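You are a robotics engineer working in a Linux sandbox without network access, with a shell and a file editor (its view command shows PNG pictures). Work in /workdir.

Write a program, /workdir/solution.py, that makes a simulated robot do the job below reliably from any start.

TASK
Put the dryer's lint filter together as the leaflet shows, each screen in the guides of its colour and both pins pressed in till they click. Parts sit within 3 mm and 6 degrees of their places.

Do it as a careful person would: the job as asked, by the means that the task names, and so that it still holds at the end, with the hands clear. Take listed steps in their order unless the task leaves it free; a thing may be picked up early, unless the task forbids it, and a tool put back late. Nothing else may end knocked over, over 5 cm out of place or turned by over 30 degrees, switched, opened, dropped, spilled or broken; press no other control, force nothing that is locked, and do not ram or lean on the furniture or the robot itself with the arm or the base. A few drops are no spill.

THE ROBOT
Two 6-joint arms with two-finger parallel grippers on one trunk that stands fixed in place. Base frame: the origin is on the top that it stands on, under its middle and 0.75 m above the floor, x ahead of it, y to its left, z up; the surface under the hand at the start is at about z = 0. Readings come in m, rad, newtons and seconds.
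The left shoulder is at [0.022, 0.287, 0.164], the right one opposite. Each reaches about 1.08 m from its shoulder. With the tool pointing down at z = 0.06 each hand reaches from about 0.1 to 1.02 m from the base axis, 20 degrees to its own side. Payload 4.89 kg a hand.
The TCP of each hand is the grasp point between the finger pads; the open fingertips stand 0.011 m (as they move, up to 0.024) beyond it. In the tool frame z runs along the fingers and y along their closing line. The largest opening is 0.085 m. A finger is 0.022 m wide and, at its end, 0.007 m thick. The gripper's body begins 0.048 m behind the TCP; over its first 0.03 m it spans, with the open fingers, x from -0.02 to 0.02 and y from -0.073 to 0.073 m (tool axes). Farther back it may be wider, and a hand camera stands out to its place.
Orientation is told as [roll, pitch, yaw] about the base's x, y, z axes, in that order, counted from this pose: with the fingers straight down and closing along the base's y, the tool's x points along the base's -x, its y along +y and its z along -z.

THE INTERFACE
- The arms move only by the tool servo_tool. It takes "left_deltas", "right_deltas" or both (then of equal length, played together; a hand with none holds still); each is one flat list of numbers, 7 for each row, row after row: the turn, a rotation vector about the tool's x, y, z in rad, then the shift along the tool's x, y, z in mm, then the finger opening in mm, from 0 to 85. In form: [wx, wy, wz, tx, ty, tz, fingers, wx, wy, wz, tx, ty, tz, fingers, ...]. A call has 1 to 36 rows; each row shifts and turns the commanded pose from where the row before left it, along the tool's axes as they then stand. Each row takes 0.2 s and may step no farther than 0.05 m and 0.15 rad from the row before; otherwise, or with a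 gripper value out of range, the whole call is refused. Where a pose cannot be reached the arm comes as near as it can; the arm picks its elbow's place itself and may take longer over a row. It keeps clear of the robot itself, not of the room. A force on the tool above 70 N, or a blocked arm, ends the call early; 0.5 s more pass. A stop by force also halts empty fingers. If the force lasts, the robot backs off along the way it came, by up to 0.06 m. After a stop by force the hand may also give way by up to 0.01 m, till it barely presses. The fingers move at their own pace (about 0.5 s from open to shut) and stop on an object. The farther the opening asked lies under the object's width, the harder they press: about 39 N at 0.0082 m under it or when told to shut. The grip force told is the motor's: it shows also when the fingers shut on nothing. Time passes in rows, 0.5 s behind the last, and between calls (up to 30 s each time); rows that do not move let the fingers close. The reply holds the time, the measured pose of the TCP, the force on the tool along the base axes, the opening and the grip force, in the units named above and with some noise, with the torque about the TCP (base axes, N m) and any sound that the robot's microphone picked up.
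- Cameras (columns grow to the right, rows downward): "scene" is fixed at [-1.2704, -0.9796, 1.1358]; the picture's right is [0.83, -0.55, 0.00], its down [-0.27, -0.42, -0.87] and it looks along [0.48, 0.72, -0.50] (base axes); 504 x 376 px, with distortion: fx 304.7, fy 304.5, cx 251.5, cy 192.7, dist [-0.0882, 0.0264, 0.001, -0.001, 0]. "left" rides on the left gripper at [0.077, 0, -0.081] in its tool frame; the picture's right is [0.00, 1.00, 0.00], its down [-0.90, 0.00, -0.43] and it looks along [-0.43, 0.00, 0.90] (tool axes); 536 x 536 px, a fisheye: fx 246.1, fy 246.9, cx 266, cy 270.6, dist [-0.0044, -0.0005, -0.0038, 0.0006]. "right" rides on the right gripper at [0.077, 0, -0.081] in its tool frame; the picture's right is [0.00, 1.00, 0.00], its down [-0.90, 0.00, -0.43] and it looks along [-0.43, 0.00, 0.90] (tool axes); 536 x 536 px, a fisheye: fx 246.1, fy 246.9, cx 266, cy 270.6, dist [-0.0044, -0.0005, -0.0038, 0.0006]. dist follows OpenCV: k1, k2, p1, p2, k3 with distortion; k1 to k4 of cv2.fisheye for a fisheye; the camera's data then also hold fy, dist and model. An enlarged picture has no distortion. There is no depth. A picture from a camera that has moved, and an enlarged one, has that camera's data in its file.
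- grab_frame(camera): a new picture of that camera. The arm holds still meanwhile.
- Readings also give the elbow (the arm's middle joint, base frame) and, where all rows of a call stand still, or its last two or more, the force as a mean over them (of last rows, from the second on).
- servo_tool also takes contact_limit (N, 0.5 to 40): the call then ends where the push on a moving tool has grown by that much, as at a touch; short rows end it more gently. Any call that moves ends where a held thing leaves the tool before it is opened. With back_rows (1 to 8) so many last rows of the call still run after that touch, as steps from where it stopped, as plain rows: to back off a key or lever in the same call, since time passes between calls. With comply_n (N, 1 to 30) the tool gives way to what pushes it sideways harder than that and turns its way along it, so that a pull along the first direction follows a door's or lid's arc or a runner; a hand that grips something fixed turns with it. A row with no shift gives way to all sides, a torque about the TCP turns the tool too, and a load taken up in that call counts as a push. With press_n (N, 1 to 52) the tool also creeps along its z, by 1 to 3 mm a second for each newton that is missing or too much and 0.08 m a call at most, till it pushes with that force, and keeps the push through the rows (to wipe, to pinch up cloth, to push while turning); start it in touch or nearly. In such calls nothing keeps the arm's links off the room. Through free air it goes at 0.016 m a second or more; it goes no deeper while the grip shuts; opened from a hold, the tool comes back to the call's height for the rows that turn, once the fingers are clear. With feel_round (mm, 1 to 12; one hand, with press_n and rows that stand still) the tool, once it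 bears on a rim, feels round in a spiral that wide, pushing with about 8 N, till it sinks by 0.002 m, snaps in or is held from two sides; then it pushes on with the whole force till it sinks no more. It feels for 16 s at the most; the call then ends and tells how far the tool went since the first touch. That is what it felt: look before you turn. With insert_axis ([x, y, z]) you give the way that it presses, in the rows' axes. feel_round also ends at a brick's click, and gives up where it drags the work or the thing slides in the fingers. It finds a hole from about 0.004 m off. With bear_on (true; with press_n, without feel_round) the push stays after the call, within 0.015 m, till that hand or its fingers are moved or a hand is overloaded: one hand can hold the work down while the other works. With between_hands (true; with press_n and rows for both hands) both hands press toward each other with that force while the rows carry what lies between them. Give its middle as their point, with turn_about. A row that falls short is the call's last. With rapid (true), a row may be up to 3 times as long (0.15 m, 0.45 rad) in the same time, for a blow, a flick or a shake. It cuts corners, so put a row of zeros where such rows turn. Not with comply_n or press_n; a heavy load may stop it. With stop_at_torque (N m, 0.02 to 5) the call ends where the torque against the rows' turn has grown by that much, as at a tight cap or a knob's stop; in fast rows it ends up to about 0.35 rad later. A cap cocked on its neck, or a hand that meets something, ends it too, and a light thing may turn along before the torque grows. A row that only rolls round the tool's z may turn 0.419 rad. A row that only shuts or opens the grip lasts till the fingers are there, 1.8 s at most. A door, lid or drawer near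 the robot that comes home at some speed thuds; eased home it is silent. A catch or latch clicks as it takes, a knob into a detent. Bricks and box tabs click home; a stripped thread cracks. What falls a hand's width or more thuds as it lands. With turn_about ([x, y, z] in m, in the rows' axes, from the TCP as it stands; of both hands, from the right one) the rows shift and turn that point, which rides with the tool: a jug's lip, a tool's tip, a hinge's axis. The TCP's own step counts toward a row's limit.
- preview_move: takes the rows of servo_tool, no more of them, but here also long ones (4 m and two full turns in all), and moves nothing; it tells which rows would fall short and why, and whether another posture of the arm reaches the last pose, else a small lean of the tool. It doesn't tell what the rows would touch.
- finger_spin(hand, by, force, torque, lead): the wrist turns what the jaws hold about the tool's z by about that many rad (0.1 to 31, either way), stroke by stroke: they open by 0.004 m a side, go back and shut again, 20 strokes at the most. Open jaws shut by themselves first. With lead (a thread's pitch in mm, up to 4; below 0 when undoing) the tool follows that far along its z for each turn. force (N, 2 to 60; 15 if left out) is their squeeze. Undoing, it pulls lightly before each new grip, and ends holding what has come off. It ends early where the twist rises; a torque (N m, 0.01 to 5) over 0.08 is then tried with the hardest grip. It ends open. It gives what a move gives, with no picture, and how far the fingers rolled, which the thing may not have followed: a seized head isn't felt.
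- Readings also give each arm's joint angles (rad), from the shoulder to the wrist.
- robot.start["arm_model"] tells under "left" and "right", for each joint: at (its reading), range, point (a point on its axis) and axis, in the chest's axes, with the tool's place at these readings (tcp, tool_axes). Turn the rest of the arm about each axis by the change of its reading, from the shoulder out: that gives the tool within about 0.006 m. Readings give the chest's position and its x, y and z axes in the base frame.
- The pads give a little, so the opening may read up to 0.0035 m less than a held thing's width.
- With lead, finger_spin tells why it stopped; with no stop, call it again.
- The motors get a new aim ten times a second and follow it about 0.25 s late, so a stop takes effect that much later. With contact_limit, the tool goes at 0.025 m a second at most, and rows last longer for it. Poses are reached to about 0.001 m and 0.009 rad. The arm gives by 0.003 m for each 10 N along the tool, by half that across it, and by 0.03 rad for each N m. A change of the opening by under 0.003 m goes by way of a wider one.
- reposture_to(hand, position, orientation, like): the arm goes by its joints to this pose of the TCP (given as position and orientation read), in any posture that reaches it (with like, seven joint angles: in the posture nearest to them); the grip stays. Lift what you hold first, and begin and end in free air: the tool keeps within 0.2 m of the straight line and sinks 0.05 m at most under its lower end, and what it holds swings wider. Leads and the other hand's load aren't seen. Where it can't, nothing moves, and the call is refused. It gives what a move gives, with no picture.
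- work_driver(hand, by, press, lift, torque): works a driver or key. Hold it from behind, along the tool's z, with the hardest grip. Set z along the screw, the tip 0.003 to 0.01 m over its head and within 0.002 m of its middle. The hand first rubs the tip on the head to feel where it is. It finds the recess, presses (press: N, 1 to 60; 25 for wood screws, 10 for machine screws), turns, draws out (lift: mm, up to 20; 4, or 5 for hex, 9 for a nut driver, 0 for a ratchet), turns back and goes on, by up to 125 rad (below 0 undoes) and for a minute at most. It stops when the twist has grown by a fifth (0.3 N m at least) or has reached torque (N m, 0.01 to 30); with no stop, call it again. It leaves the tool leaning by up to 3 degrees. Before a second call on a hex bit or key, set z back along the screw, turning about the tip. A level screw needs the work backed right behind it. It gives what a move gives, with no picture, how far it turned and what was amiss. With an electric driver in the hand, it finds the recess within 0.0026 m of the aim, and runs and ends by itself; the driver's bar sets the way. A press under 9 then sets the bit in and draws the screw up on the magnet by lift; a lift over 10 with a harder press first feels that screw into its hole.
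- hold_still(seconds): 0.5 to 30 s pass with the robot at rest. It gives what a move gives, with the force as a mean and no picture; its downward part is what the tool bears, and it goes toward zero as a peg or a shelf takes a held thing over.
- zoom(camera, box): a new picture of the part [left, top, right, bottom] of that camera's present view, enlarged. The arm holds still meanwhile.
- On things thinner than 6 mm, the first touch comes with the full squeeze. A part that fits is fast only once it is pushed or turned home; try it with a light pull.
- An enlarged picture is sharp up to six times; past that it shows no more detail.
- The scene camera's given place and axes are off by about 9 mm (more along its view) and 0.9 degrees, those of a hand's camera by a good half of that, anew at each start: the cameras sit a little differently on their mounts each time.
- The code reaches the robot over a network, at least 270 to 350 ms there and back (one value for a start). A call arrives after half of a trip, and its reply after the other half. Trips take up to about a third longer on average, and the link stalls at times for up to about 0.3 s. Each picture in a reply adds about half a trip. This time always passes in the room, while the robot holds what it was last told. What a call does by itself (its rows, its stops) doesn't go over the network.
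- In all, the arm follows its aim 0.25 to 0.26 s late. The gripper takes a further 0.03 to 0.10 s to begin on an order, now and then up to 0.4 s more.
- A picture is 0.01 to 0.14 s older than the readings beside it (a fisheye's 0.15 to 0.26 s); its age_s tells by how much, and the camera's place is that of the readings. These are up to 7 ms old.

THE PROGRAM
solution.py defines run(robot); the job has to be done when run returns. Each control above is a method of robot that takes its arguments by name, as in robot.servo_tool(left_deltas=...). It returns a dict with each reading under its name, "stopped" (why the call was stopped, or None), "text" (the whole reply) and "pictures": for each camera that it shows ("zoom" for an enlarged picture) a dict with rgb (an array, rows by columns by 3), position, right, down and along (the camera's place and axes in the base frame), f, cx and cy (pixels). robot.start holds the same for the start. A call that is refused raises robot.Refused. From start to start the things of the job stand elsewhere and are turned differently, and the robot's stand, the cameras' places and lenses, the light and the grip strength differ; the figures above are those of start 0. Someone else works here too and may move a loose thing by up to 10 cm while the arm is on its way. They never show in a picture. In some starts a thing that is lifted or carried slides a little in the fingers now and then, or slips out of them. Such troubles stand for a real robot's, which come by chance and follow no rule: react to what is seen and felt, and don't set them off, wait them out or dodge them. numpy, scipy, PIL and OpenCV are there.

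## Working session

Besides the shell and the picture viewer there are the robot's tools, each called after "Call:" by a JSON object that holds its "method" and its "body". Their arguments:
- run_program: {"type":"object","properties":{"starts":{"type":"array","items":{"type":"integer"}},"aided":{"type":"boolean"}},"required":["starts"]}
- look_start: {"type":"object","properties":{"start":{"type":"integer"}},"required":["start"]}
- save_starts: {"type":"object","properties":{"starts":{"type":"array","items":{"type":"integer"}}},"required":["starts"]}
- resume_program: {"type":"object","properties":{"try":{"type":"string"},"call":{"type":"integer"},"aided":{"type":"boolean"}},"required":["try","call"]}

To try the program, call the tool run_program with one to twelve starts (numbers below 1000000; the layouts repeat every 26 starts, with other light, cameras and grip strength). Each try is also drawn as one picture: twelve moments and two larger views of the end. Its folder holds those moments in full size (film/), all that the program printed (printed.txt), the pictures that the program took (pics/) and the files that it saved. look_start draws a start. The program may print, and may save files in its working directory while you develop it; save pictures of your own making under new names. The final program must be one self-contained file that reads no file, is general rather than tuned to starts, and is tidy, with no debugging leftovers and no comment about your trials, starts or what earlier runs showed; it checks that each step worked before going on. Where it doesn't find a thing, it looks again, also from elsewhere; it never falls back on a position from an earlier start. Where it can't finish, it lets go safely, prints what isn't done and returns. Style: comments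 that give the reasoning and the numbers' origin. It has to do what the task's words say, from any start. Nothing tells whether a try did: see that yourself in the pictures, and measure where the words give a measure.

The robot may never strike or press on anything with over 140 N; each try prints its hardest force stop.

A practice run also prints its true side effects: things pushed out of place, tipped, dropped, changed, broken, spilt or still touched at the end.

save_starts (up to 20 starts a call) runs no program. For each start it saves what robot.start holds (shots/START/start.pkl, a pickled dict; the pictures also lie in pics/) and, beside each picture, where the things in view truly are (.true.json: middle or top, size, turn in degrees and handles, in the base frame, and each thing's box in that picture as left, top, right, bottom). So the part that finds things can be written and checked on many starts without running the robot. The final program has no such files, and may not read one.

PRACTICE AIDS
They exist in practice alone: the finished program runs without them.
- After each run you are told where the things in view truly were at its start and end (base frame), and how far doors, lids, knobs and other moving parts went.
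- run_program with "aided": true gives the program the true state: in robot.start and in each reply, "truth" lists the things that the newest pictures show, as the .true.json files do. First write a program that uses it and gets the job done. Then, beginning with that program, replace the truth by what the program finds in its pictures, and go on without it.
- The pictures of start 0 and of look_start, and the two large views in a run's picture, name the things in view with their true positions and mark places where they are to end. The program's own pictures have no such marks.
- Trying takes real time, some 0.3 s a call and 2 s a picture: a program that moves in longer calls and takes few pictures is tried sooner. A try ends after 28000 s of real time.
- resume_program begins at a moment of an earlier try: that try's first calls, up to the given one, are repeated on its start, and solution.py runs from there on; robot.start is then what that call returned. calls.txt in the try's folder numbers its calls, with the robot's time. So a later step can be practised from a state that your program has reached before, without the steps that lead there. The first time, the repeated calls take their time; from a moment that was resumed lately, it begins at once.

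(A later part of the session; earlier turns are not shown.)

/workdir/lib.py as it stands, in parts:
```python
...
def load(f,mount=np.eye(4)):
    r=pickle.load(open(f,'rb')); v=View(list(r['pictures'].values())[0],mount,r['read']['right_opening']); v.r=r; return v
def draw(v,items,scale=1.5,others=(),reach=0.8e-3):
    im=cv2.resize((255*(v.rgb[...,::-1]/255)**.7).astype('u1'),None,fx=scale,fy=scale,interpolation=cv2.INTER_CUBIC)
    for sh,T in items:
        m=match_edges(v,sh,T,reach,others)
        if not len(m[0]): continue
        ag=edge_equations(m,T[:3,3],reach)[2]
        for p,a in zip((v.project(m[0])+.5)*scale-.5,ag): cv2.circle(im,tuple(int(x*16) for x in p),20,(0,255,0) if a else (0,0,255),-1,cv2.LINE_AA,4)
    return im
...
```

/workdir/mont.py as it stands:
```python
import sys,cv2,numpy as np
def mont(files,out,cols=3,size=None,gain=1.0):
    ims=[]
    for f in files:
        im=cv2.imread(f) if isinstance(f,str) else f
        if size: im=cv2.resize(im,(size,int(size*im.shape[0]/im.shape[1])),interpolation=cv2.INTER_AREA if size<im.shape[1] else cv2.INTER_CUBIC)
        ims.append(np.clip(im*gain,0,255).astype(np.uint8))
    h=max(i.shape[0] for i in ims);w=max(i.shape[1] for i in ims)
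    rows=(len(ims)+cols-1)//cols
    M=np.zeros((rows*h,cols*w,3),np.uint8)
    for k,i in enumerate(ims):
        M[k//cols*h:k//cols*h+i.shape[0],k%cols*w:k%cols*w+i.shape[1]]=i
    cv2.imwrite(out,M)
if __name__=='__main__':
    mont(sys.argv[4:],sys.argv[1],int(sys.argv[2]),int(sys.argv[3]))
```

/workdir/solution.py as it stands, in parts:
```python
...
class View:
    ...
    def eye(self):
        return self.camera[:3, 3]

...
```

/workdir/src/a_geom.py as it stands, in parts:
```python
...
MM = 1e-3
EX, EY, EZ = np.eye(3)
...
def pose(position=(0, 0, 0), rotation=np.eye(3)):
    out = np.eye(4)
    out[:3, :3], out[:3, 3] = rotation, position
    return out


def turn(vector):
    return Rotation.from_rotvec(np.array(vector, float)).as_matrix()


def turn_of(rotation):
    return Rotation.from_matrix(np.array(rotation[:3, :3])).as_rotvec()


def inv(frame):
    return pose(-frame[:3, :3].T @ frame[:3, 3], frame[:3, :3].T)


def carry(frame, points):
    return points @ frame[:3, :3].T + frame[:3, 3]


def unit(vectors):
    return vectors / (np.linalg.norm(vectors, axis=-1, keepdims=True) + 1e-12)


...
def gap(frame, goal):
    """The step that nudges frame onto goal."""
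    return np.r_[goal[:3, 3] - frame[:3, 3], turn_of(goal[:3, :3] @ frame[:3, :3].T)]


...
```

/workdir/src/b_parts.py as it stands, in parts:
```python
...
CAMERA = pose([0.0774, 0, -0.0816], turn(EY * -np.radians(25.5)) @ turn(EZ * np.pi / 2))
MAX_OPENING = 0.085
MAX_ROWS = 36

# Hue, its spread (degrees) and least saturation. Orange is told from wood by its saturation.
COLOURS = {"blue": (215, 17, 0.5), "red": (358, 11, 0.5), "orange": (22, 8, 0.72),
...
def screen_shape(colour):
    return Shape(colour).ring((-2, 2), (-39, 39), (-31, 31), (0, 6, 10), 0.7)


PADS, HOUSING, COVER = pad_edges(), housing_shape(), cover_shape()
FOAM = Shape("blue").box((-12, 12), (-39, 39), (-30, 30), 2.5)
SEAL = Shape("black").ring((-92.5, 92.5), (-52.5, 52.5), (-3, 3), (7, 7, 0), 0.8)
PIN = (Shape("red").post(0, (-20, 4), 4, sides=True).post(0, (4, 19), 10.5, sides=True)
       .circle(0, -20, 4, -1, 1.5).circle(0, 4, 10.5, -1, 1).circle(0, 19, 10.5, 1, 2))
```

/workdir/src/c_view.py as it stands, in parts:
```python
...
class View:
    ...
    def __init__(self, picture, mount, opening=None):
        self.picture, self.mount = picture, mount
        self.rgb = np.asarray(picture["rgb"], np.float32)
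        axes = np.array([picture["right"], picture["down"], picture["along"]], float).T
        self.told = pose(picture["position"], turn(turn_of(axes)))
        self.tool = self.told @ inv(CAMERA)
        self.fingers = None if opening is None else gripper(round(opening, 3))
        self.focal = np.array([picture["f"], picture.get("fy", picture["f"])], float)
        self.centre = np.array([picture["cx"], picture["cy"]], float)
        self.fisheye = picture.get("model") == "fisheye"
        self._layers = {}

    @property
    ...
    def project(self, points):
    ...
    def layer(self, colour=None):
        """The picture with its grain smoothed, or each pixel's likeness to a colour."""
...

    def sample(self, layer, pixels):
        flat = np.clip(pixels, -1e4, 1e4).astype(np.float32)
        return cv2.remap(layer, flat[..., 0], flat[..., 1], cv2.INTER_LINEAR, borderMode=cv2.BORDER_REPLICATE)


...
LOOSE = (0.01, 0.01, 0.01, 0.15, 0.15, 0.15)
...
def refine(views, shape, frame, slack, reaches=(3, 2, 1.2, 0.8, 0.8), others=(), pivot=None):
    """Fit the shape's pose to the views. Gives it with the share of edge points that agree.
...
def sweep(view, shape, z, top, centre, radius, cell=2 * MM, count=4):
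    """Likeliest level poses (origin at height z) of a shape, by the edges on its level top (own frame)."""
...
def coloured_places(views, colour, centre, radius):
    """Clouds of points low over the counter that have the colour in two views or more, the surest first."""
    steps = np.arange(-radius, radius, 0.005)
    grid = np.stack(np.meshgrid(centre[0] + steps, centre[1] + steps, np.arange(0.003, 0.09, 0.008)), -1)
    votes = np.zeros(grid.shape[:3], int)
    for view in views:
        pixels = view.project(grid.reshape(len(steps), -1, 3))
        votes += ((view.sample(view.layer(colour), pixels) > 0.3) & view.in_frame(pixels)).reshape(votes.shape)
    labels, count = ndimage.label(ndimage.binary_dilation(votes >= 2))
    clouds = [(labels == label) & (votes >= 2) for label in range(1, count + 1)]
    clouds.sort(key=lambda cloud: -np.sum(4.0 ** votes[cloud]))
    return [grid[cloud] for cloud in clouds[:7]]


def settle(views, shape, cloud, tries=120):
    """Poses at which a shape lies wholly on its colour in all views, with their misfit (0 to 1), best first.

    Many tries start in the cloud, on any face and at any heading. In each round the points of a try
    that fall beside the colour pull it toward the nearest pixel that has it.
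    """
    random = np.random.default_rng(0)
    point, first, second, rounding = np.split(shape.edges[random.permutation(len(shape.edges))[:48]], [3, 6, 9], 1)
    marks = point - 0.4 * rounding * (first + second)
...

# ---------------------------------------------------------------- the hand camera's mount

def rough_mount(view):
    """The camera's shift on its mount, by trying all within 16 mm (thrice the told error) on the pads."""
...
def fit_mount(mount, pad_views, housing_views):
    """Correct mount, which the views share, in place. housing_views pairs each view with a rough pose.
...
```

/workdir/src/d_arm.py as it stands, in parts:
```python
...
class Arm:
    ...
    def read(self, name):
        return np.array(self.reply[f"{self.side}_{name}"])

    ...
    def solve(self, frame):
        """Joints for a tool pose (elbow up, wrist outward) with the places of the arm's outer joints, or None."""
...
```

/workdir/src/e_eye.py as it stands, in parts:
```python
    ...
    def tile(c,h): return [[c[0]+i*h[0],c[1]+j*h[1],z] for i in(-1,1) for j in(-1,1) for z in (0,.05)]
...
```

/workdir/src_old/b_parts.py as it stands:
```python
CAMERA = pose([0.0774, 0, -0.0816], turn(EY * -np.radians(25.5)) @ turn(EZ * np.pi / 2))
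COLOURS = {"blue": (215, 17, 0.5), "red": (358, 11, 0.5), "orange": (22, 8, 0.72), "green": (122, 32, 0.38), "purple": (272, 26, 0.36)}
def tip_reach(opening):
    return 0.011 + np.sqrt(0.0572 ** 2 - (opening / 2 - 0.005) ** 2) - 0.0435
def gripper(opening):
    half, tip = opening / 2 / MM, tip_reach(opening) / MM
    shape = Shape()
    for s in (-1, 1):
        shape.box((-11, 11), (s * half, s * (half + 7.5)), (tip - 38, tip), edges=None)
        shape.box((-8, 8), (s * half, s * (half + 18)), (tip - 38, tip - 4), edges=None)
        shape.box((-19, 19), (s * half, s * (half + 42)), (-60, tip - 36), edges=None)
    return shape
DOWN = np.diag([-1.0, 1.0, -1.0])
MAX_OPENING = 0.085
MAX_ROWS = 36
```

```bash
cd /workdir && sed -i 's/42\.8/42.7/g; s/11\.1)/11.2)/g; s/49\.85/49.7/g' src/b_parts.py && cat > t14.py <<'E'
from lib import *
M,_,P=pickle.load(open('mall2.pkl','rb'))
S=(3,12,15,19,21,24)
for i,s in enumerate(S):
    m=np.eye(4); L=lambda n:load(f'runs/006_start{s}/{n}.pkl',m)
    f=L('fingers');f.fingers=None;t=time.time();m[:]=rough_mount(f)
    V=[L(n) for n in('fish1','fish2','fish0')]
    c=sweep(V[0],HOUSING,0,.052,V[0].eye,.35);fits=[refine(V[:1],HOUSING,T,LEVEL,(6,4,3,2)) for T in c]
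    T=max(fits,key=lambda x:x[1])[0];print(s,'housing',[round(q,2) for _,q in fits],(gap(T,P[2*i+1])*1e3).round(1),round(time.time()-t,1))
    if abs(gap(T,P[2*i+1])[5])>1: T=T@pose(rotation=turn(EZ*np.pi))
    fit_mount(m,[f],[(L('tile1'),T),(L('h0'),T)])
    E=CAMERA@m@inv(M[s])@inv(CAMERA);print('  mount err at tool z=.02,.1 (mm)',((carry(E,np.array([[0,0,.02],[0,0,.1]]))-[[0,0,.02],[0,0,.1]])*1e3).round(2).tolist(),(turn_of(E)*1e3).round(1),round(time.time()-t,1))
    tr={}
    for v in V:
        for x in v.r['truth']: tr[x['name'],tuple(x['centre'])]=x
    def near(name,T):
        c=[x for (n,_),x in tr.items() if name in n]; x=min(c,key=lambda x:np.linalg.norm(T[:3,3]-x['centre'])); return ((T[:3,3]-x['centre'])*1e3).round().astype(int).tolist()
    for name,sh,z,top in(('cover',COVER,.008,.029),('seal',SEAL,.023,.003)):
        t=time.time();c=sweep(V[0],sh,z,top,T[:3,3],.42);fits=[refine(V,sh,X,LOOSE,(8,6,4,3,2,2)) for X in c]
        print('  ',name,[(round(q,2),near(name,X)) for X,q in fits],round(time.time()-t,1))
    for name,sh in [('foam',FOAM),('locking',PIN)]+[(c+' mesh',screen_shape(c)) for c in('orange','green','purple')]:
        t=time.time();cl=coloured_places(V,sh.colour,T[:3,3],.48);t1=time.time()-t
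        r=[(len(c),)+settle(V,sh,c)[0] for c in cl]
        print('  ',name,[(n,round(float(q),2),near(name,X),int(np.degrees(np.arccos(min(1,abs(X[2,2])))))) for n,q,X in r],round(t1,1),round(time.time()-t,1))
E
python3 t14.py
```

```text
3 housing [0.59, 0.89, 0.59, 0.61] [  -1.5    0.8    0.    -0.    -0.  3136.6] 3.2
  mount err at tool z=.02,.1 (mm) [[0.08, -0.15, 0.08], [0.33, -0.01, 0.08]] [-1.8  3.1 -2.3] 3.8
   cover [(0.92, [-1, 0, -25]), (0.61, [-128, 2, -27]), (0.5, [-135, 39, -30]), (0.68, [-153, 266, -23])] 4.1
   seal [(0.83, [0, 0, -1]), (0.57, [-2, 38, -8]), (0.26, [-21, 269, -6]), (0.18, [290, 314, 5])] 3.5
   foam [(2579, 0.09, [1, 1, 8], 67), (2205, 0.12, [1, -2, 5], 85), (810, 0.46, [20, 144, 28], 68), (8, 0.51, [87, -250, 165], 77), (6, 0.43, [-2, 49, 29], 72), (1, 0.45, [20, 152, 20], 65)] 0.4 1.9
   locking [(136, 0.06, [1, -1, 0], 12), (140, 0.09, [-3, 1, 2], 10), (7, 0.64, [64, -111, 47], 26), (8, 0.46, [104, -9, 92], 36), (4, 0.59, [69, -9, 31], 23), (3, 0.67, [84, 65, 56], 32), (3, 0.45, [104, -10, 93], 38)] 0.3 1.7
   orange mesh [(302, 0.16, [-3, 0, -2], 2), (15, 0.64, [-203, -164, 0], 15), (11, 0.64, [-202, -161, -1], 14), (2, 0.81, [-118, 52, 3], 80), (4, 0.18, [-1, 0, -4], 3), (2, 0.71, [-67, 22, 17], 22), (1, 0.18, [-3, 0, -1], 2)] 0.3 1.7
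   green mesh [(357, 0.39, [-5, -8, 31], 41), (14, 0.59, [-142, -289, 2], 3), (10, 0.59, [-139, -289, 4], 0)] 0.3 1.0
   purple mesh [(455, 0.48, [341, 156, -13], 79), (295, 0.4, [-1, 5, 21], 86), (35, 0.55, [-85, -249, -4], 10), (18, 0.55, [-87, -247, 4], 10)] 0.3 1.4
12 housing [0.87, 0.62, 0.53, 0.4] [   0.7    3.     0.    -0.    -0.  3134.3] 3.0
  mount err at tool z=.02,.1 (mm) [[0.13, -0.1, -0.06], [0.42, -0.08, -0.06]] [-0.3  3.6 -1.6] 3.5
   cover [(0.89, [-2, -1, -24]), (0.57, [-130, 6, -21]), (0.71, [-71, 289, -24]), (0.52, [-129, 38, -28])] 2.6
   seal [(0.81, [-1, -1, 0]), (0.31, [67, 294, 5]), (0.59, [-3, 36, -9]), (0.29, [122, 8, 18])] 2.6
   foam [(2355, 0.06, [-1, -14, 6], 72), (1831, 0.08, [0, 1, 7], 87)] 0.3 0.7
   locking [(113, 0.1, [-1, -1, 3], 1), (101, 0.12, [-2, -3, 4], 4), (5, 0.62, [351, -3, 32], 26), (4, 0.68, [358, -25, 31], 38), (3, 0.64, [365, 72, 55], 36), (2, 0.69, [358, -28, 31], 41), (1, 0.74, [413, 0, 145], 74)] 0.3 2.2
   orange mesh [(319, 0.15, [-4, -2, -2], 0), (19, 0.68, [-7, -181, 20], 16), (22, 0.69, [-8, -181, 20], 21), (4, 0.8, [-122, 44, 5], 78), (3, 0.4, [-12, -1, 2], 75), (2, 0.14, [-4, -1, -1], 3), (1, 0.13, [-6, -3, 0], 1)] 0.3 1.8
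   green mesh [(352, 0.39, [-8, -13, 33], 41), (27, 0.57, [-58, -296, 15], 5), (15, 0.56, [-56, -297, 2], 8), (1, 0.39, [-7, -12, 32], 41)] 0.2 1.0
   purple mesh [(634, 0.53, [340, 150, -15], 75), (279, 0.43, [-4, -2, 19], 28), (21, 0.54, [-120, -250, 2], 4), (18, 0.55, [-112, -247, 14], 4), (1, 0.83, [372, -309, 17], 63)] 0.3 1.3
15 housing [0.86, 0.61, 0.57, 0.53] [  -0.3    1.     0.    -0.    -0.  3140.2] 2.6
  mount err at tool z=.02,.1 (mm) [[-0.08, -0.01, 0.0], [0.1, -0.06, 0.0]] [0.7 2.3 1.2] 3.0
   cover [(0.74, [-200, 56, -19]), (0.63, [-199, 94, -20]), (0.9, [-3, -2, -25]), (0.63, [-183, 319, -23])] 2.5
   seal [(0.78, [-2, -1, -1]), (0.62, [-1, 38, -4]), (0.36, [192, -45, 13]), (0.29, [30, 281, -3])] 2.4
   foam [(2238, 0.06, [2, -11, 18], 88), (1716, 0.05, [-4, 2, -5], 5), (262, 0.55, [358, -114, 124], 86)] 0.3 1.1
   locking [(204, 0.08, [-3, 3, -1], 13), (26, 0.56, [-7, -10, 27], 34), (22, 0.72, [220, -6, 16], 59), (10, 0.67, [88, -409, 30], 47), (10, 0.62, [83, -303, 32], 22), (3, 0.41, [118, -302, 92], 37), (3, 0.43, [117, -302, 93], 37)] 0.3 1.8
   orange mesh [(413, 0.25, [-4, 1, -5], 1), (8, 0.73, [-109, -122, -2], 7), (3, 0.45, [-5, -7, 38], 66), (2, 0.85, [-120, 55, 5], 83), (1, 0.73, [-109, -122, -2], 7), (1, 0.39, [-5, 3, 22], 78)] 0.3 1.6
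   green mesh [(373, 0.35, [-8, -11, 37], 76), (16, 0.65, [-119, -293, 1], 9), (9, 0.65, [-119, -294, -1], 10)] 0.3 1.0
   purple mesh [(573, 0.48, [323, 171, -19], 78), (394, 0.34, [-1, 2, 1], 12), (35, 0.56, [-125, -295, 4], 10), (20, 0.56, [-126, -296, 5], 11), (1, 0.36, [-6, -7, 36], 70)] 0.3 1.4
19 housing [0.88, 0.61, 0.56, 0.51] [   0.8    2.9    0.    -0.    -0.  3138.2] 3.1
  mount err at tool z=.02,.1 (mm) [[0.02, 0.01, -0.2], [0.29, 0.25, -0.21]] [-3.   3.4 -3.7] 3.6
   cover [(0.98, [-1, 0, -24]), (0.72, [-127, 10, -18]), (0.59, [-125, 44, -27]), (0.69, [-84, 229, -26])] 3.1
   seal [(0.89, [0, -1, -1]), (0.72, [-1, 36, -8]), (0.28, [48, 234, 5]), (0.13, [374, 518, 6])] 2.6
   foam [(2497, 0.04, [-1, -15, 16], 83), (1386, 0.04, [1, -6, 8], 87), (114, 0.65, [356, -257, 132], 13)] 0.3 1.1
   locking [(169, 0.14, [-5, 2, -1], 13), (131, 0.15, [-4, 0, 3], 17), (7, 0.68, [366, -165, 30], 38), (5, 0.98, [593, -281, 19], 77), (2, 0.68, [361, -58, 29], 20), (3, 0.68, [346, -112, 66], 49), (2, 0.67, [363, -164, 39], 28)] 0.3 1.8
   orange mesh [(623, 0.27, [1, 4, -2], 7), (3, 0.65, [-66, 26, 1], 28), (6, 0.76, [-25, -214, 17], 83), (2, 0.81, [-119, 47, 6], 83), (2, 0.7, [-65, 26, 1], 24), (1, 0.35, [-4, -4, 32], 29), (1, 0.72, [-64, 24, 1], 25)] 0.3 1.9
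   green mesh [(502, 0.3, [-10, -16, 42], 81), (18, 0.56, [-83, -328, 1], 5), (16, 0.56, [-83, -328, 2], 7)] 0.3 0.9
   purple mesh [(468, 0.31, [-6, -9, 36], 36), (37, 0.52, [-140, -286, 4], 15), (63, 0.34, [-6, -7, 35], 37), (21, 0.51, [-140, -286, 4], 13)] 0.4 1.5
21 housing [0.67, 0.61, 0.52, 0.42] [   -1.3    -4.1     0.      0.      0.  -3132.4] 2.9
  mount err at tool z=.02,.1 (mm) [[-0.12, 0.08, 0.01], [0.05, -0.27, 0.01]] [4.5 2.1 1.7] 3.3
   cover [(0.87, [-2, -3, -23]), (0.67, [-131, 9, -21]), (0.75, [-57, 291, -25]), (0.55, [-133, 42, -26])] 2.7
   seal [(0.76, [-1, -2, 0]), (0.56, [-1, 34, -9]), (0.3, [75, 290, 5]), (0.3, [-42, 17, 4])] 2.7
   foam [(1993, 0.22, [0, 0, 9], 86), (1492, 0.17, [-1, -3, 8], 80)] 0.3 0.8
   locking [(133, 0.13, [-2, 2, 1], 22), (94, 0.1, [-1, -2, 2], 2), (1, 0.73, [340, 15, 44], 23), (1, 0.73, [341, -84, 47], 29)] 0.3 1.2
   orange mesh [(198, 0.18, [-1, -2, -5], 1), (13, 0.82, [-40, -130, 130], 33), (1, 0.18, [-2, -2, -4], 2), (1, 0.19, [0, -3, -4], 2), (1, 0.17, [-2, -2, -5], 0)] 0.4 1.6
   green mesh [(210, 0.43, [0, 0, 16], 37), (12, 0.63, [-56, -278, -2], 4), (11, 0.63, [-56, -278, -3], 5), (2, 0.43, [1, 2, 14], 34), (2, 0.43, [0, 0, 17], 37), (1, 0.63, [-56, -278, -2], 4)] 0.3 1.8
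   purple mesh [(531, 0.6, [307, 164, -2], 67), (224, 0.34, [1, 1, 6], 17), (26, 0.55, [-104, -253, 0], 2), (11, 0.56, [-104, -253, 0], 5), (6, 0.85, [352, -241, 29], 89)] 0.4 1.5
24 housing [0.76, 0.62, 0.52, 0.38] [   -1.8    -0.3     0.     -0.      0.  -3137.4] 4.5
  mount err at tool z=.02,.1 (mm) [[0.34, -0.01, 0.3], [1.45, 0.22, 0.29]] [-2.9 13.9 -6.1] 5.4
   cover [(0.73, [-133, 17, -16]), (0.81, [-4, 0, -25]), (0.62, [-134, 45, -27]), (0.65, [-114, 279, -26])] 2.9
   seal [(0.75, [-3, -1, -1]), (0.6, [-3, 38, -9]), (0.31, [15, 278, 5]), (0.37, [37, 16, -3])] 3.7
   foam [(1929, 0.04, [0, -12, 15], 87), (146, 0.54, [504, -254, 126], 85), (68, 0.63, [114, 49, 158], 39), (58, 0.72, [108, 5, 156], 74), (33, 0.47, [497, -270, 161], 81)] 0.3 1.3
   locking [(202, 0.1, [-6, -1, 5], 25), (172, 0.07, [-13, 1, 9], 3), (13, 0.13, [-6, -2, 8], 30), (2, 0.73, [48, -234, 69], 31), (1, 0.8, [39, -405, 45], 28), (1, 0.74, [36, -306, 44], 25)] 0.3 1.4
   orange mesh [(157, 0.26, [-6, 1, -1], 7), (3, 0.82, [-153, -167, -1], 85), (2, 0.65, [-71, 24, 15], 18), (1, 0.81, [-117, -376, -10], 84)] 0.3 1.0
   green mesh [(244, 0.37, [-7, 1, 21], 38), (71, 0.36, [-5, 0, 21], 30), (49, 0.62, [-91, -286, 5], 10), (4, 0.63, [-91, -286, 3], 10)] 0.3 1.5
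   purple mesh [(442, 0.44, [-2, -2, 29], 63), (178, 0.32, [-4, 1, 19], 19), (59, 0.51, [-51, -277, 8], 19), (35, 0.51, [-51, -277, 8], 21)] 0.5 1.8
```

```bash
cd /workdir && cat > t15.py <<'E'
from lib import *
ims=[]
for s,n in((21,'fish1'),(21,'fish2'),(19,'fish2')):
    v=load(f'runs/006_start{s}/{n}.pkl')
    im=(255*(v.rgb[...,::-1]/255)**.7).astype('u1');m=im//3
    for c,b in(('blue',(255,80,0)),('red',(0,0,255)),('orange',(0,160,255)),('green',(0,255,0)),('purple',(255,0,255))): m[v.layer(c)>.3]=b
    k=slice(10,270),slice(170,500)
    ims+=[cv2.resize(x[k],None,fx=2.2,fy=2.2,interpolation=cv2.INTER_NEAREST) for x in(im,m)]
mont(ims,'v/a.png',2)
E
python3 t15.py
```

```text
(no output)
```

View /workdir/v/a.png

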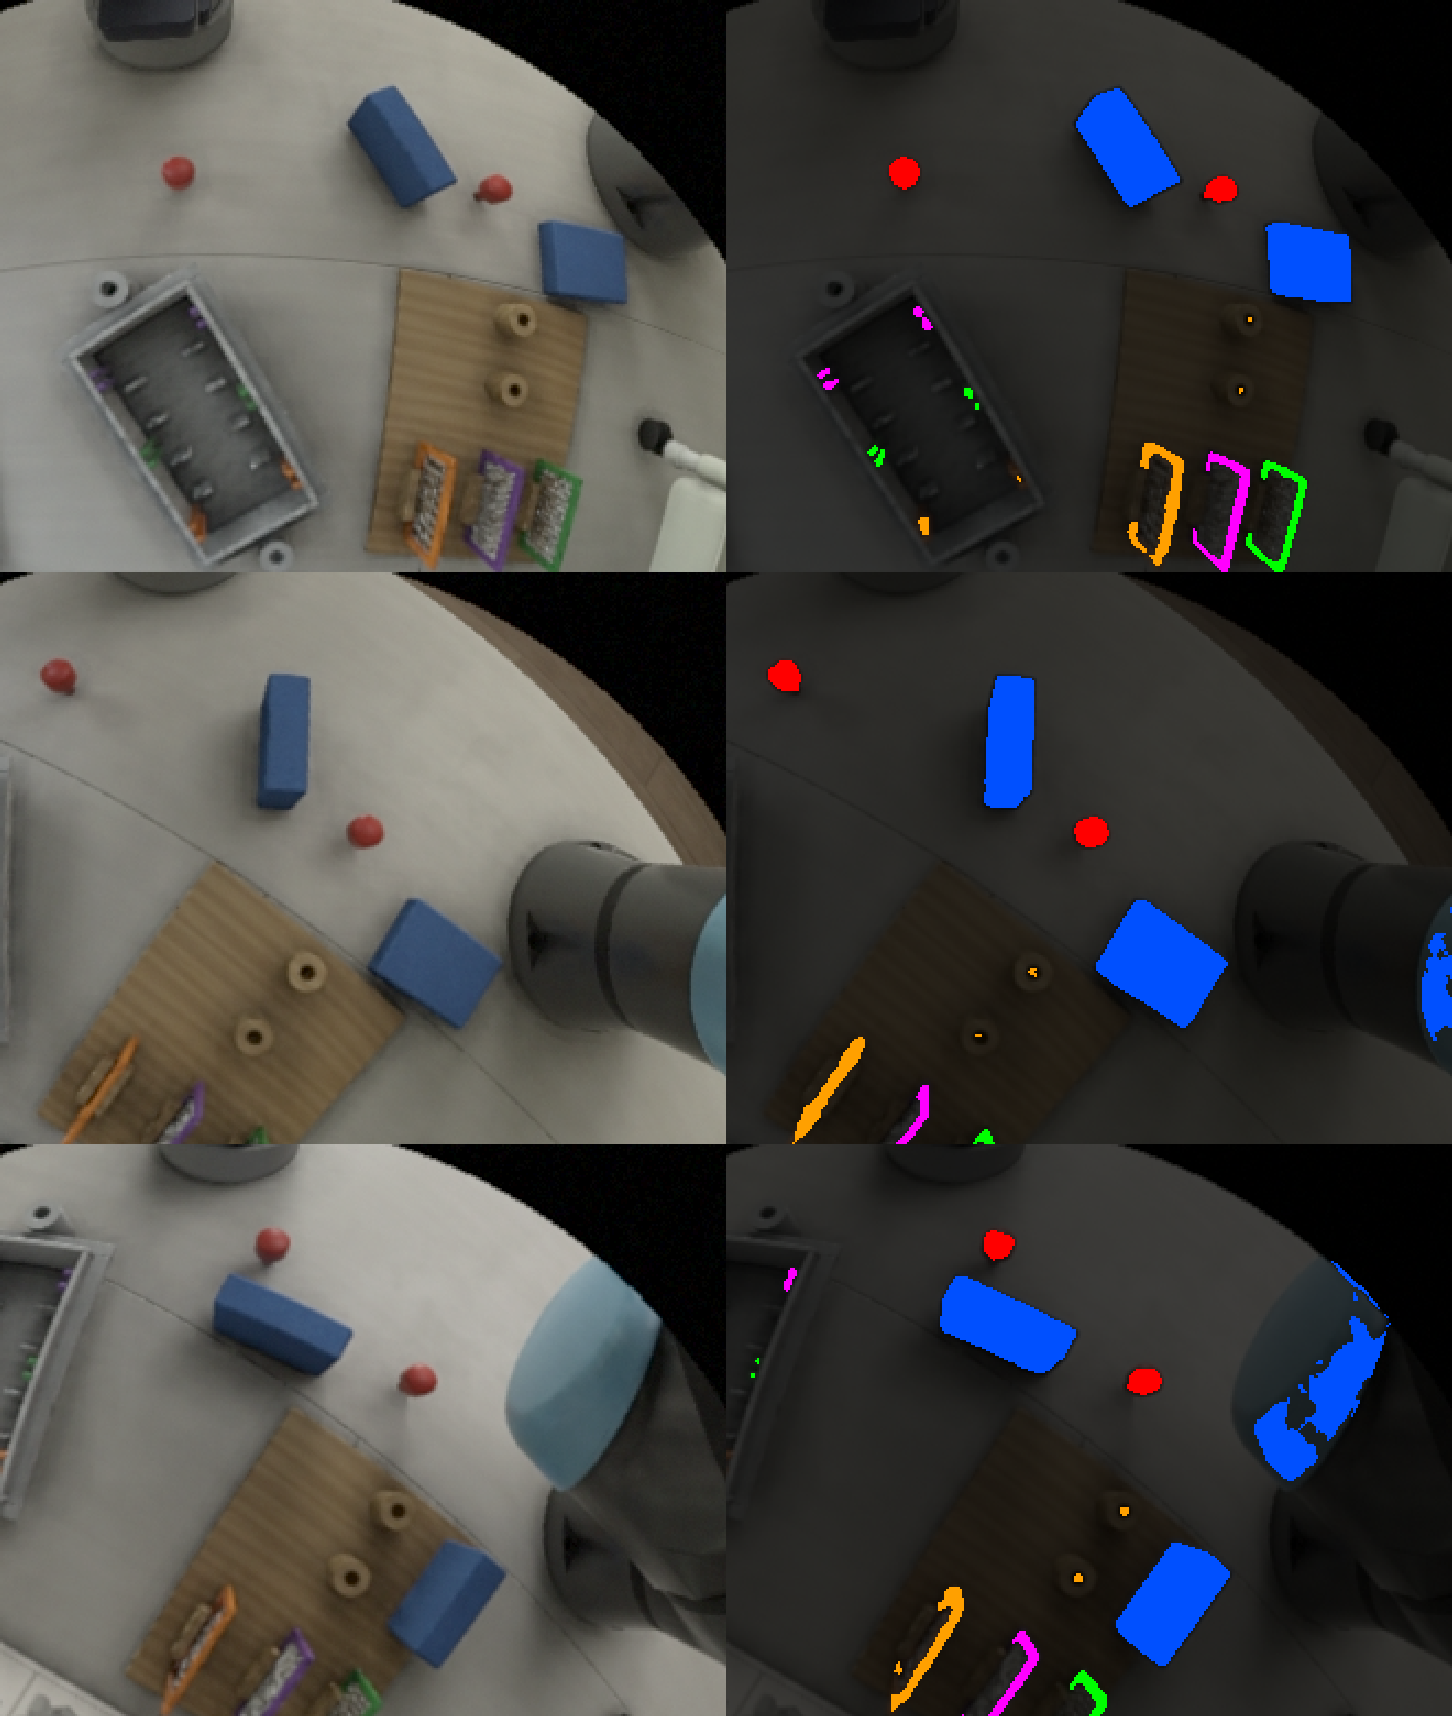

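```bash
cd /workdir && grep -A16 '== 21' lay.txt | grep foam; grep -A16 '== 3 ' lay.txt | grep foam; cat > t16.py <<'E'
from lib import *
M,_,P=pickle.load(open('mall2.pkl','rb'))
ims=[]
for s in (21,19):
    V=[load(f'runs/006_start{s}/{n}.pkl',M[s]) for n in('fish1','fish2','fish0')]
    tr=[pose(x['centre'],turn(EZ*np.radians(x['yaw']))) for x in V[1].r['truth'] if 'foam' in x['name']]
    print([x for x in V[1].r['truth'] if 'foam' in x['name']])
    for v in V:
        im=draw(v,[(FOAM,T) for T in tr],3); c=(v.project(np.mean([T[:3,3] for T in tr],0))*3).astype(int)
        ims.append(im[max(0,c[1]-260):c[1]+260,c[0]-260:c[0]+260])
mont(ims,'v/a.png',3)
E
python3 t16.py
```

```text
   filter foam block [0.119, 0.16, 0.03] [0.024, 0.078, 0.06] -58.0  [0.0, 0.06] 
   filter foam block [0.169, 0.329, 0.012] [0.024, 0.078, 0.06] 1.0 90 [0.0, 0.024] 
   filter foam block [0.155, 0.288, 0.012] [0.024, 0.078, 0.06] 131.0 90 [0.0, 0.024] 
   filter foam block [0.502, 0.253, 0.03] [0.024, 0.078, 0.06] 72.0  [0.0, 0.06] 
[{'name': 'filter foam block', 'centre': [0.119, 0.16, 0.03], 'size': [0.024, 0.078, 0.06], 'yaw': -58.0, 'tilt': 0, 'foot_top_z': [0.0, 0.06]}, {'name': 'filter foam block', 'centre': [0.169, 0.329, 0.012], 'size': [0.024, 0.078, 0.06], 'yaw': 1.0, 'tilt': 90, 'foot_top_z': [0.0, 0.024]}]
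[{'name': 'filter foam block', 'centre': [0.208, 0.311, 0.038], 'size': [0.024, 0.078, 0.06], 'yaw': -88.0, 'tilt': 0, 'foot_top_z': [0.008, 0.068]}, {'name': 'filter foam block', 'centre': [0.131, 0.123, 0.03], 'size': [0.024, 0.078, 0.06], 'yaw': 9.0, 'tilt': 0, 'foot_top_z': [0.0, 0.06]}]
```

View /workdir/v/a.png

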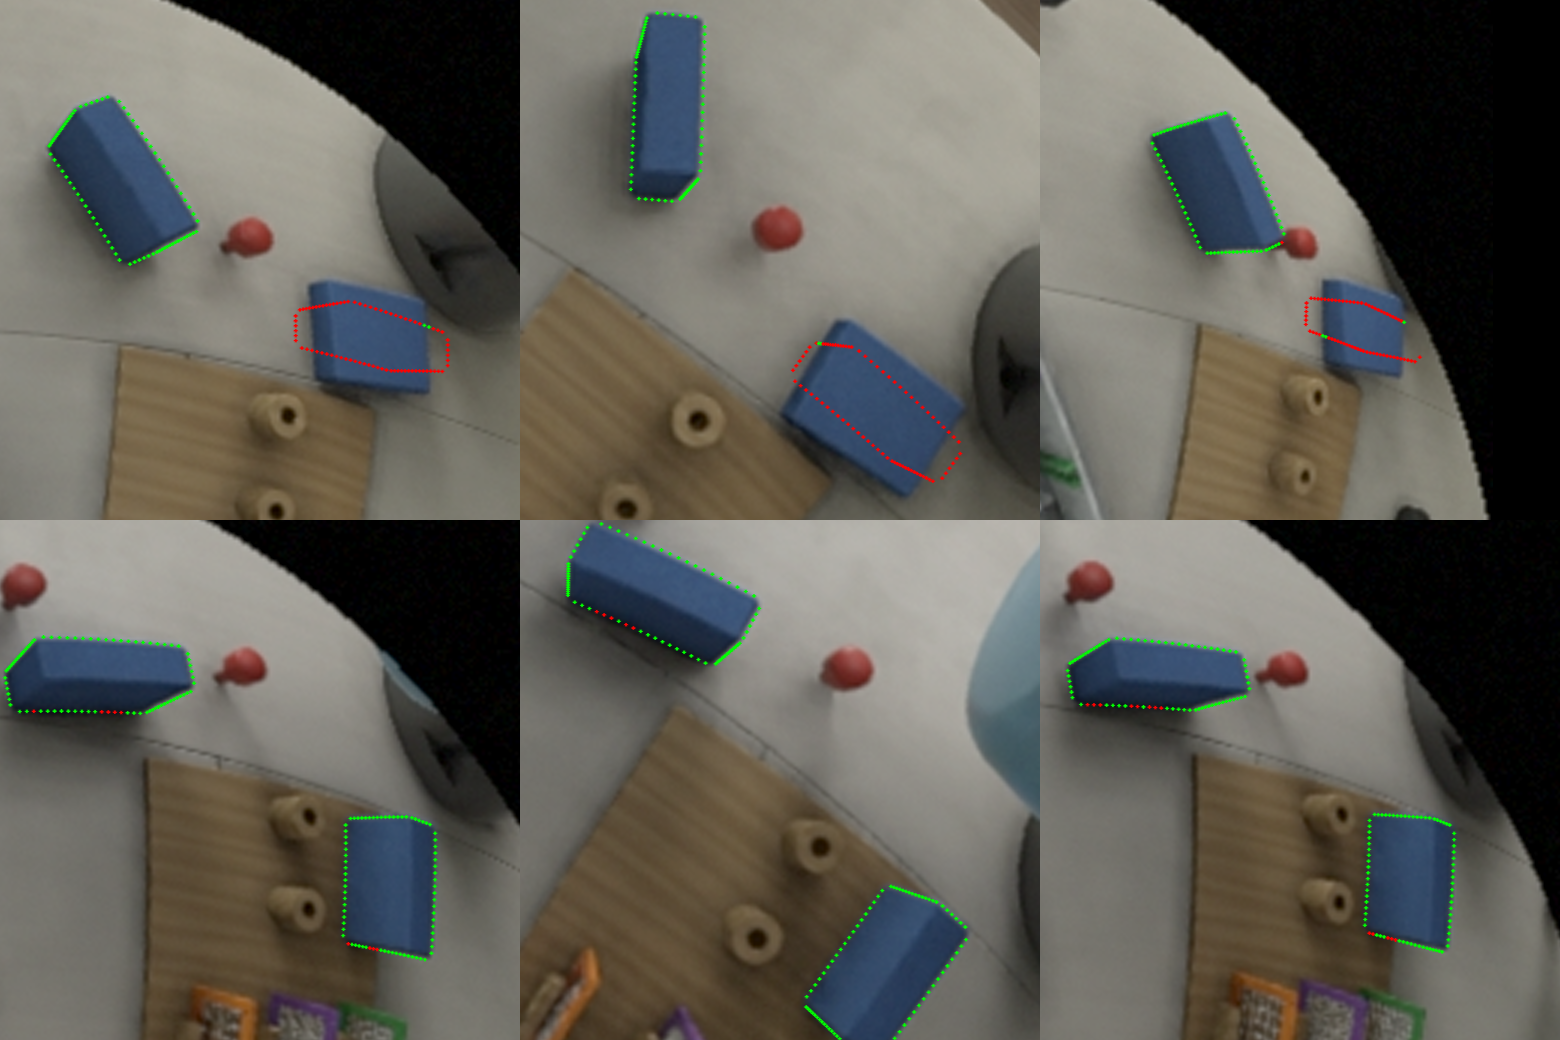

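```bash
cd /workdir && python3 - <<'E'
s=open('/workdir/src/c_view.py').read()
a=s.index('def settle(');b=s.index('# ---------------------------------------------------------------- the hand camera')
s=s[:a]+'''def settle(views, shape, cloud, tries=192):
    """Rough poses at which a shape lies on its colour in all views.

    Many tries start in the cloud, on any face and at any heading. In each round the points of a try
    that fall beside the colour pull it toward the nearest pixel that has it. Half of the tries must
    rest flat on the counter or a board. The best try of each kind is given.
    """
    random = np.random.default_rng(0)
    point, first, second, rounding = np.split(shape.edges[random.permutation(len(shape.edges))[:48]], [3, 6, 9], 1)
    marks = point - 0.4 * rounding * (first + second)
    places = cloud[random.integers(len(cloud), size=tries)]
    turns = (turn(EZ * random.uniform(0, 2 * np.pi, (tries, 1)))
             @ Rotation.create_group("O").as_matrix()[np.arange(tries) % 24])
    resting = np.arange(tries) < tries // 2
    kinds = np.abs(turns[:, 2]).argmax(1) + 3 * resting
    for reach in np.geomspace(0.03, 0.002, 16):
        arms = marks @ turns.transpose(0, 2, 1)
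        lowest = arms[..., 2].min(1)
        places[:, 2] = np.clip(places[:, 2] + lowest, 0, np.where(resting, BOARD, 1)) - lowest
        damping = np.tile(np.r_[1, 1, 1, [np.mean(marks ** 2)] * 3] * 0.5, (tries, 1))
        damping[resting | (reach > 0.015), 3:5] = 1e3
        matrix, sides, misfit = damping[:, None] * np.eye(6), np.zeros((tries, 6, 1)), np.zeros(tries)
        for view in views:
            pull = view.way_to(shape.colour, places[:, None] + arms)
            size = np.linalg.norm(pull, axis=-1, keepdims=True)
            rows = np.concatenate([unit(pull), np.cross(arms, unit(pull))], -1)
            trust = 1 / (1 + (size / reach) ** 2)
            matrix += rows.transpose(0, 2, 1) @ (rows * trust)
            sides += rows.transpose(0, 2, 1) @ (size * trust)
            misfit -= trust.mean((1, 2))
        step = np.linalg.solve(matrix, sides)[..., 0]
        places, turns = places + step[:, :3], turn(step[:, 3:]) @ turns
    return [pose(places[k], turns[k]) for k in (np.argmin(misfit + 100 * (kinds != kind)) for kind in range(6))]


def best_fit(views, shape, guesses, others=()):
    """The guess that fits the views best once refined, and its merit: the share of edges that agree."""
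    found = [(None, 0.0)]
    for guess in guesses:
        frame, agree = refine(views, shape, guess, LOOSE, (8, 6, 4, 3, 2, 1.2, 0.8, 0.8), others)
        # Of poses that fit alike, one that rests on a face is the likelier.
        found.append((frame, agree - 0.15 * np.arccos(min(1, np.abs(frame[2, :3]).max()))))
    return max(found, key=lambda fit: fit[1])


'''+s[b:]
s=s.replace('''    def sample(self, layer''','''    def way_to(self, colour, points):
        """For each point, the shortest step that puts it on the colour in this picture."""
        if colour not in self._nearest:
            self._nearest[colour] = ndimage.distance_transform_edt(self.layer(colour) < 0.4, return_indices=True)
        distance, source = self._nearest[colour]
        pixels = np.clip(np.rint(self.project(points)), 0, len(distance) - 1).astype(int)
        at = pixels[..., 1], pixels[..., 0]
        ray, sight = self.ray(np.stack([source[1][at], source[0][at]], -1)), points - self.eye
        return (ray * np.sum(ray * sight, -1, keepdims=True) - sight) * (distance[at] > 0)[..., None]

    def sample(self, layer''').replace('        self._layers = {}\n','        self._layers, self._nearest = {}, {}\n')
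s=s.replace('''    labels, count = ndimage.label(ndimage.binary_dilation(votes >= 2))''','''    labels, count = ndimage.label(ndimage.binary_dilation(votes >= 2, np.ones((2, 2, 3))))''').replace('for cloud in clouds[:7]]','for cloud in clouds[:4] if cloud.sum() > 15]')
open('/workdir/src/c_view.py','w').write(s)
s=open('/workdir/src/b_parts.py').read()
s=s.replace('MAX_ROWS = 36\n','MAX_ROWS = 36\nBOARD = 8 * MM\n')
open('/workdir/src/b_parts.py','w').write(s)
s=open('/workdir/t14.py').read()
s=s.replace("r=[(len(c),)+settle(V,sh,c)[0] for c in cl]","r=[(len(c),)+best_fit(V,sh,settle(V,sh,c),[(HOUSING,T)])[::-1] for c in cl]").replace("for name,sh,z,top in(('cover',COVER,.008,.029),('seal',SEAL,.023,.003)):","for name,sh,z,top in():")
open('/workdir/t14.py','w').write(s)
E
python3 t14.py | grep -v 'mount err'
```

```text
3 housing [0.59, 0.89, 0.59, 0.61] [  -1.5    0.8    0.    -0.    -0.  3136.6] 2.9
   foam [(2579, 1.0, [-2, -1, 1], 0), (2205, 0.97, [0, -1, 2], 87), (817, 0.19, [13, 34, 30], 19)] 0.3 3.0
   locking [(136, 0.99, [-1, 0, 0], 1), (140, 0.98, [-1, 0, 1], 3)] 0.3 1.8
   orange mesh [(307, 0.83, [-1, 0, 1], 1)] 0.3 1.3
   green mesh [(357, 0.75, [-1, -2, 3], 0)] 0.3 1.2
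   purple mesh [(455, 0.35, [344, 151, -9], 74), (295, 0.73, [-2, -1, 3], 0), (35, 0.24, [-86, -243, -2], 6), (18, 0.31, [-83, -247, -2], 4)] 0.4 3.7
12 housing [0.87, 0.62, 0.53, 0.4] [   0.7    3.     0.    -0.    -0.  3134.3] 2.6
   foam [(2355, 0.96, [-2, -2, 2], 11), (1831, 0.99, [-1, -2, 1], 1)] 0.3 1.9
   locking [(113, 0.95, [-1, -1, 2], 1), (101, 0.94, [-1, -1, 2], 2)] 0.3 1.8
   orange mesh [(322, 0.83, [-3, -2, 1], 0), (19, 0.18, [-1, -178, -12], 1), (22, 0.19, [-1, -178, -12], 1)] 0.3 3.0
   green mesh [(353, 0.75, [-3, -4, 3], 1), (27, 0.18, [-55, -296, 2], 10)] 0.3 2.0
   purple mesh [(634, 0.23, [352, 155, -29], 88), (279, 0.69, [-3, -3, 3], 0), (21, 0.3, [-121, -247, -1], 4), (18, 0.31, [-121, -247, 0], 5)] 0.3 3.7
15 housing [0.86, 0.61, 0.57, 0.53] [  -0.3    1.     0.    -0.    -0.  3140.2] 3.2
   foam [(2238, 1.0, [-2, -1, 1], 0), (1716, 1.0, [-2, -1, 1], 0), (262, 0.24, [352, -135, 163], 86)] 0.3 4.0
   locking [(204, 0.99, [-2, -1, 1], 2), (26, 0.35, [-5, -8, 23], 32), (23, 0.26, [-7, -5, 5], 89)] 0.4 3.0
   orange mesh [(413, 0.75, [-2, 1, -1], 1)] 0.3 1.2
   green mesh [(371, 0.74, [-3, -2, 2], 0), (16, 0.18, [-120, -291, -7], 5)] 0.3 2.1
   purple mesh [(573, 0.27, [329, 167, -16], 82), (394, 0.72, [-3, -1, 2], 2), (35, 0.29, [-88, -322, -2], 89), (20, 0.26, [-126, -290, -3], 3)] 0.3 3.6
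19 housing [0.88, 0.61, 0.56, 0.51] [   0.8    2.9    0.    -0.    -0.  3138.2] 3.6
   foam [(2497, 0.98, [-2, 0, 2], 1), (1386, 0.97, [-2, -1, 1], 3), (114, 0.35, [330, -244, 121], 80)] 0.3 2.9
   locking [(169, 0.87, [-5, 3, 3], 27), (131, 0.98, [-1, -1, 2], 3)] 0.3 2.1
   orange mesh [(623, 0.77, [-3, -1, 3], 1)] 0.3 1.4
   green mesh [(502, 0.75, [-3, -3, 6], 0), (18, 0.21, [-84, -327, -3], 4), (16, 0.23, [-77, -326, 6], 1)] 0.4 3.2
   purple mesh [(468, 0.74, [-3, -2, 5], 1), (37, 0.24, [-142, -287, -4], 3), (63, 0.74, [-3, -2, 5], 1), (21, 0.22, [-142, -287, -3], 1)] 0.3 4.3
21 housing [0.67, 0.61, 0.52, 0.42] [   -1.3    -4.1     0.      0.      0.  -3132.4] 2.9
   foam [(1993, 0.9, [0, 0, -4], 88), (1492, 1.0, [0, -2, -2], 0)] 0.3 2.1
   locking [(133, 0.92, [0, -1, -2], 2), (94, 0.98, [0, -2, 0], 1)] 0.3 1.9
   orange mesh [(198, 0.83, [0, -3, -1], 1)] 0.3 1.4
   green mesh [(212, 0.74, [0, -2, -2], 3)] 0.3 1.3
   purple mesh [(531, 0.18, [345, 168, -29], 89), (224, 0.69, [0, -2, -1], 1), (26, 0.22, [-106, -251, 2], 0)] 0.3 2.9
24 housing [0.76, 0.62, 0.52, 0.38] [   -1.8    -0.3     0.     -0.      0.  -3137.4] 2.9
   foam [(1929, 0.9, [-5, -1, 1], 1), (122, 0.28, [503, -254, 127], 83), (68, 0.1, [46, -5, 11], 1), (58, 0.25, [93, 4, 154], 82)] 0.3 3.8
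   locking [(202, 0.98, [-9, -4, 5], 4), (172, 0.86, [-15, -4, 15], 26)] 0.3 2.6
   orange mesh [(157, 0.7, [-5, -1, 1], 1)] 0.3 1.3
   green mesh [(244, 0.77, [-7, -5, 7], 1), (71, 0.76, [-7, -5, 6], 1), (49, 0.23, [-112, -321, -3], 88)] 0.3 3.3
   purple mesh [(442, 0.7, [-7, -3, 6], 0), (178, 0.71, [-7, -3, 6], 0), (59, 0.19, [-52, -274, -9], 4), (35, 0.21, [-11, -272, 1], 87)] 0.4 4.2
```

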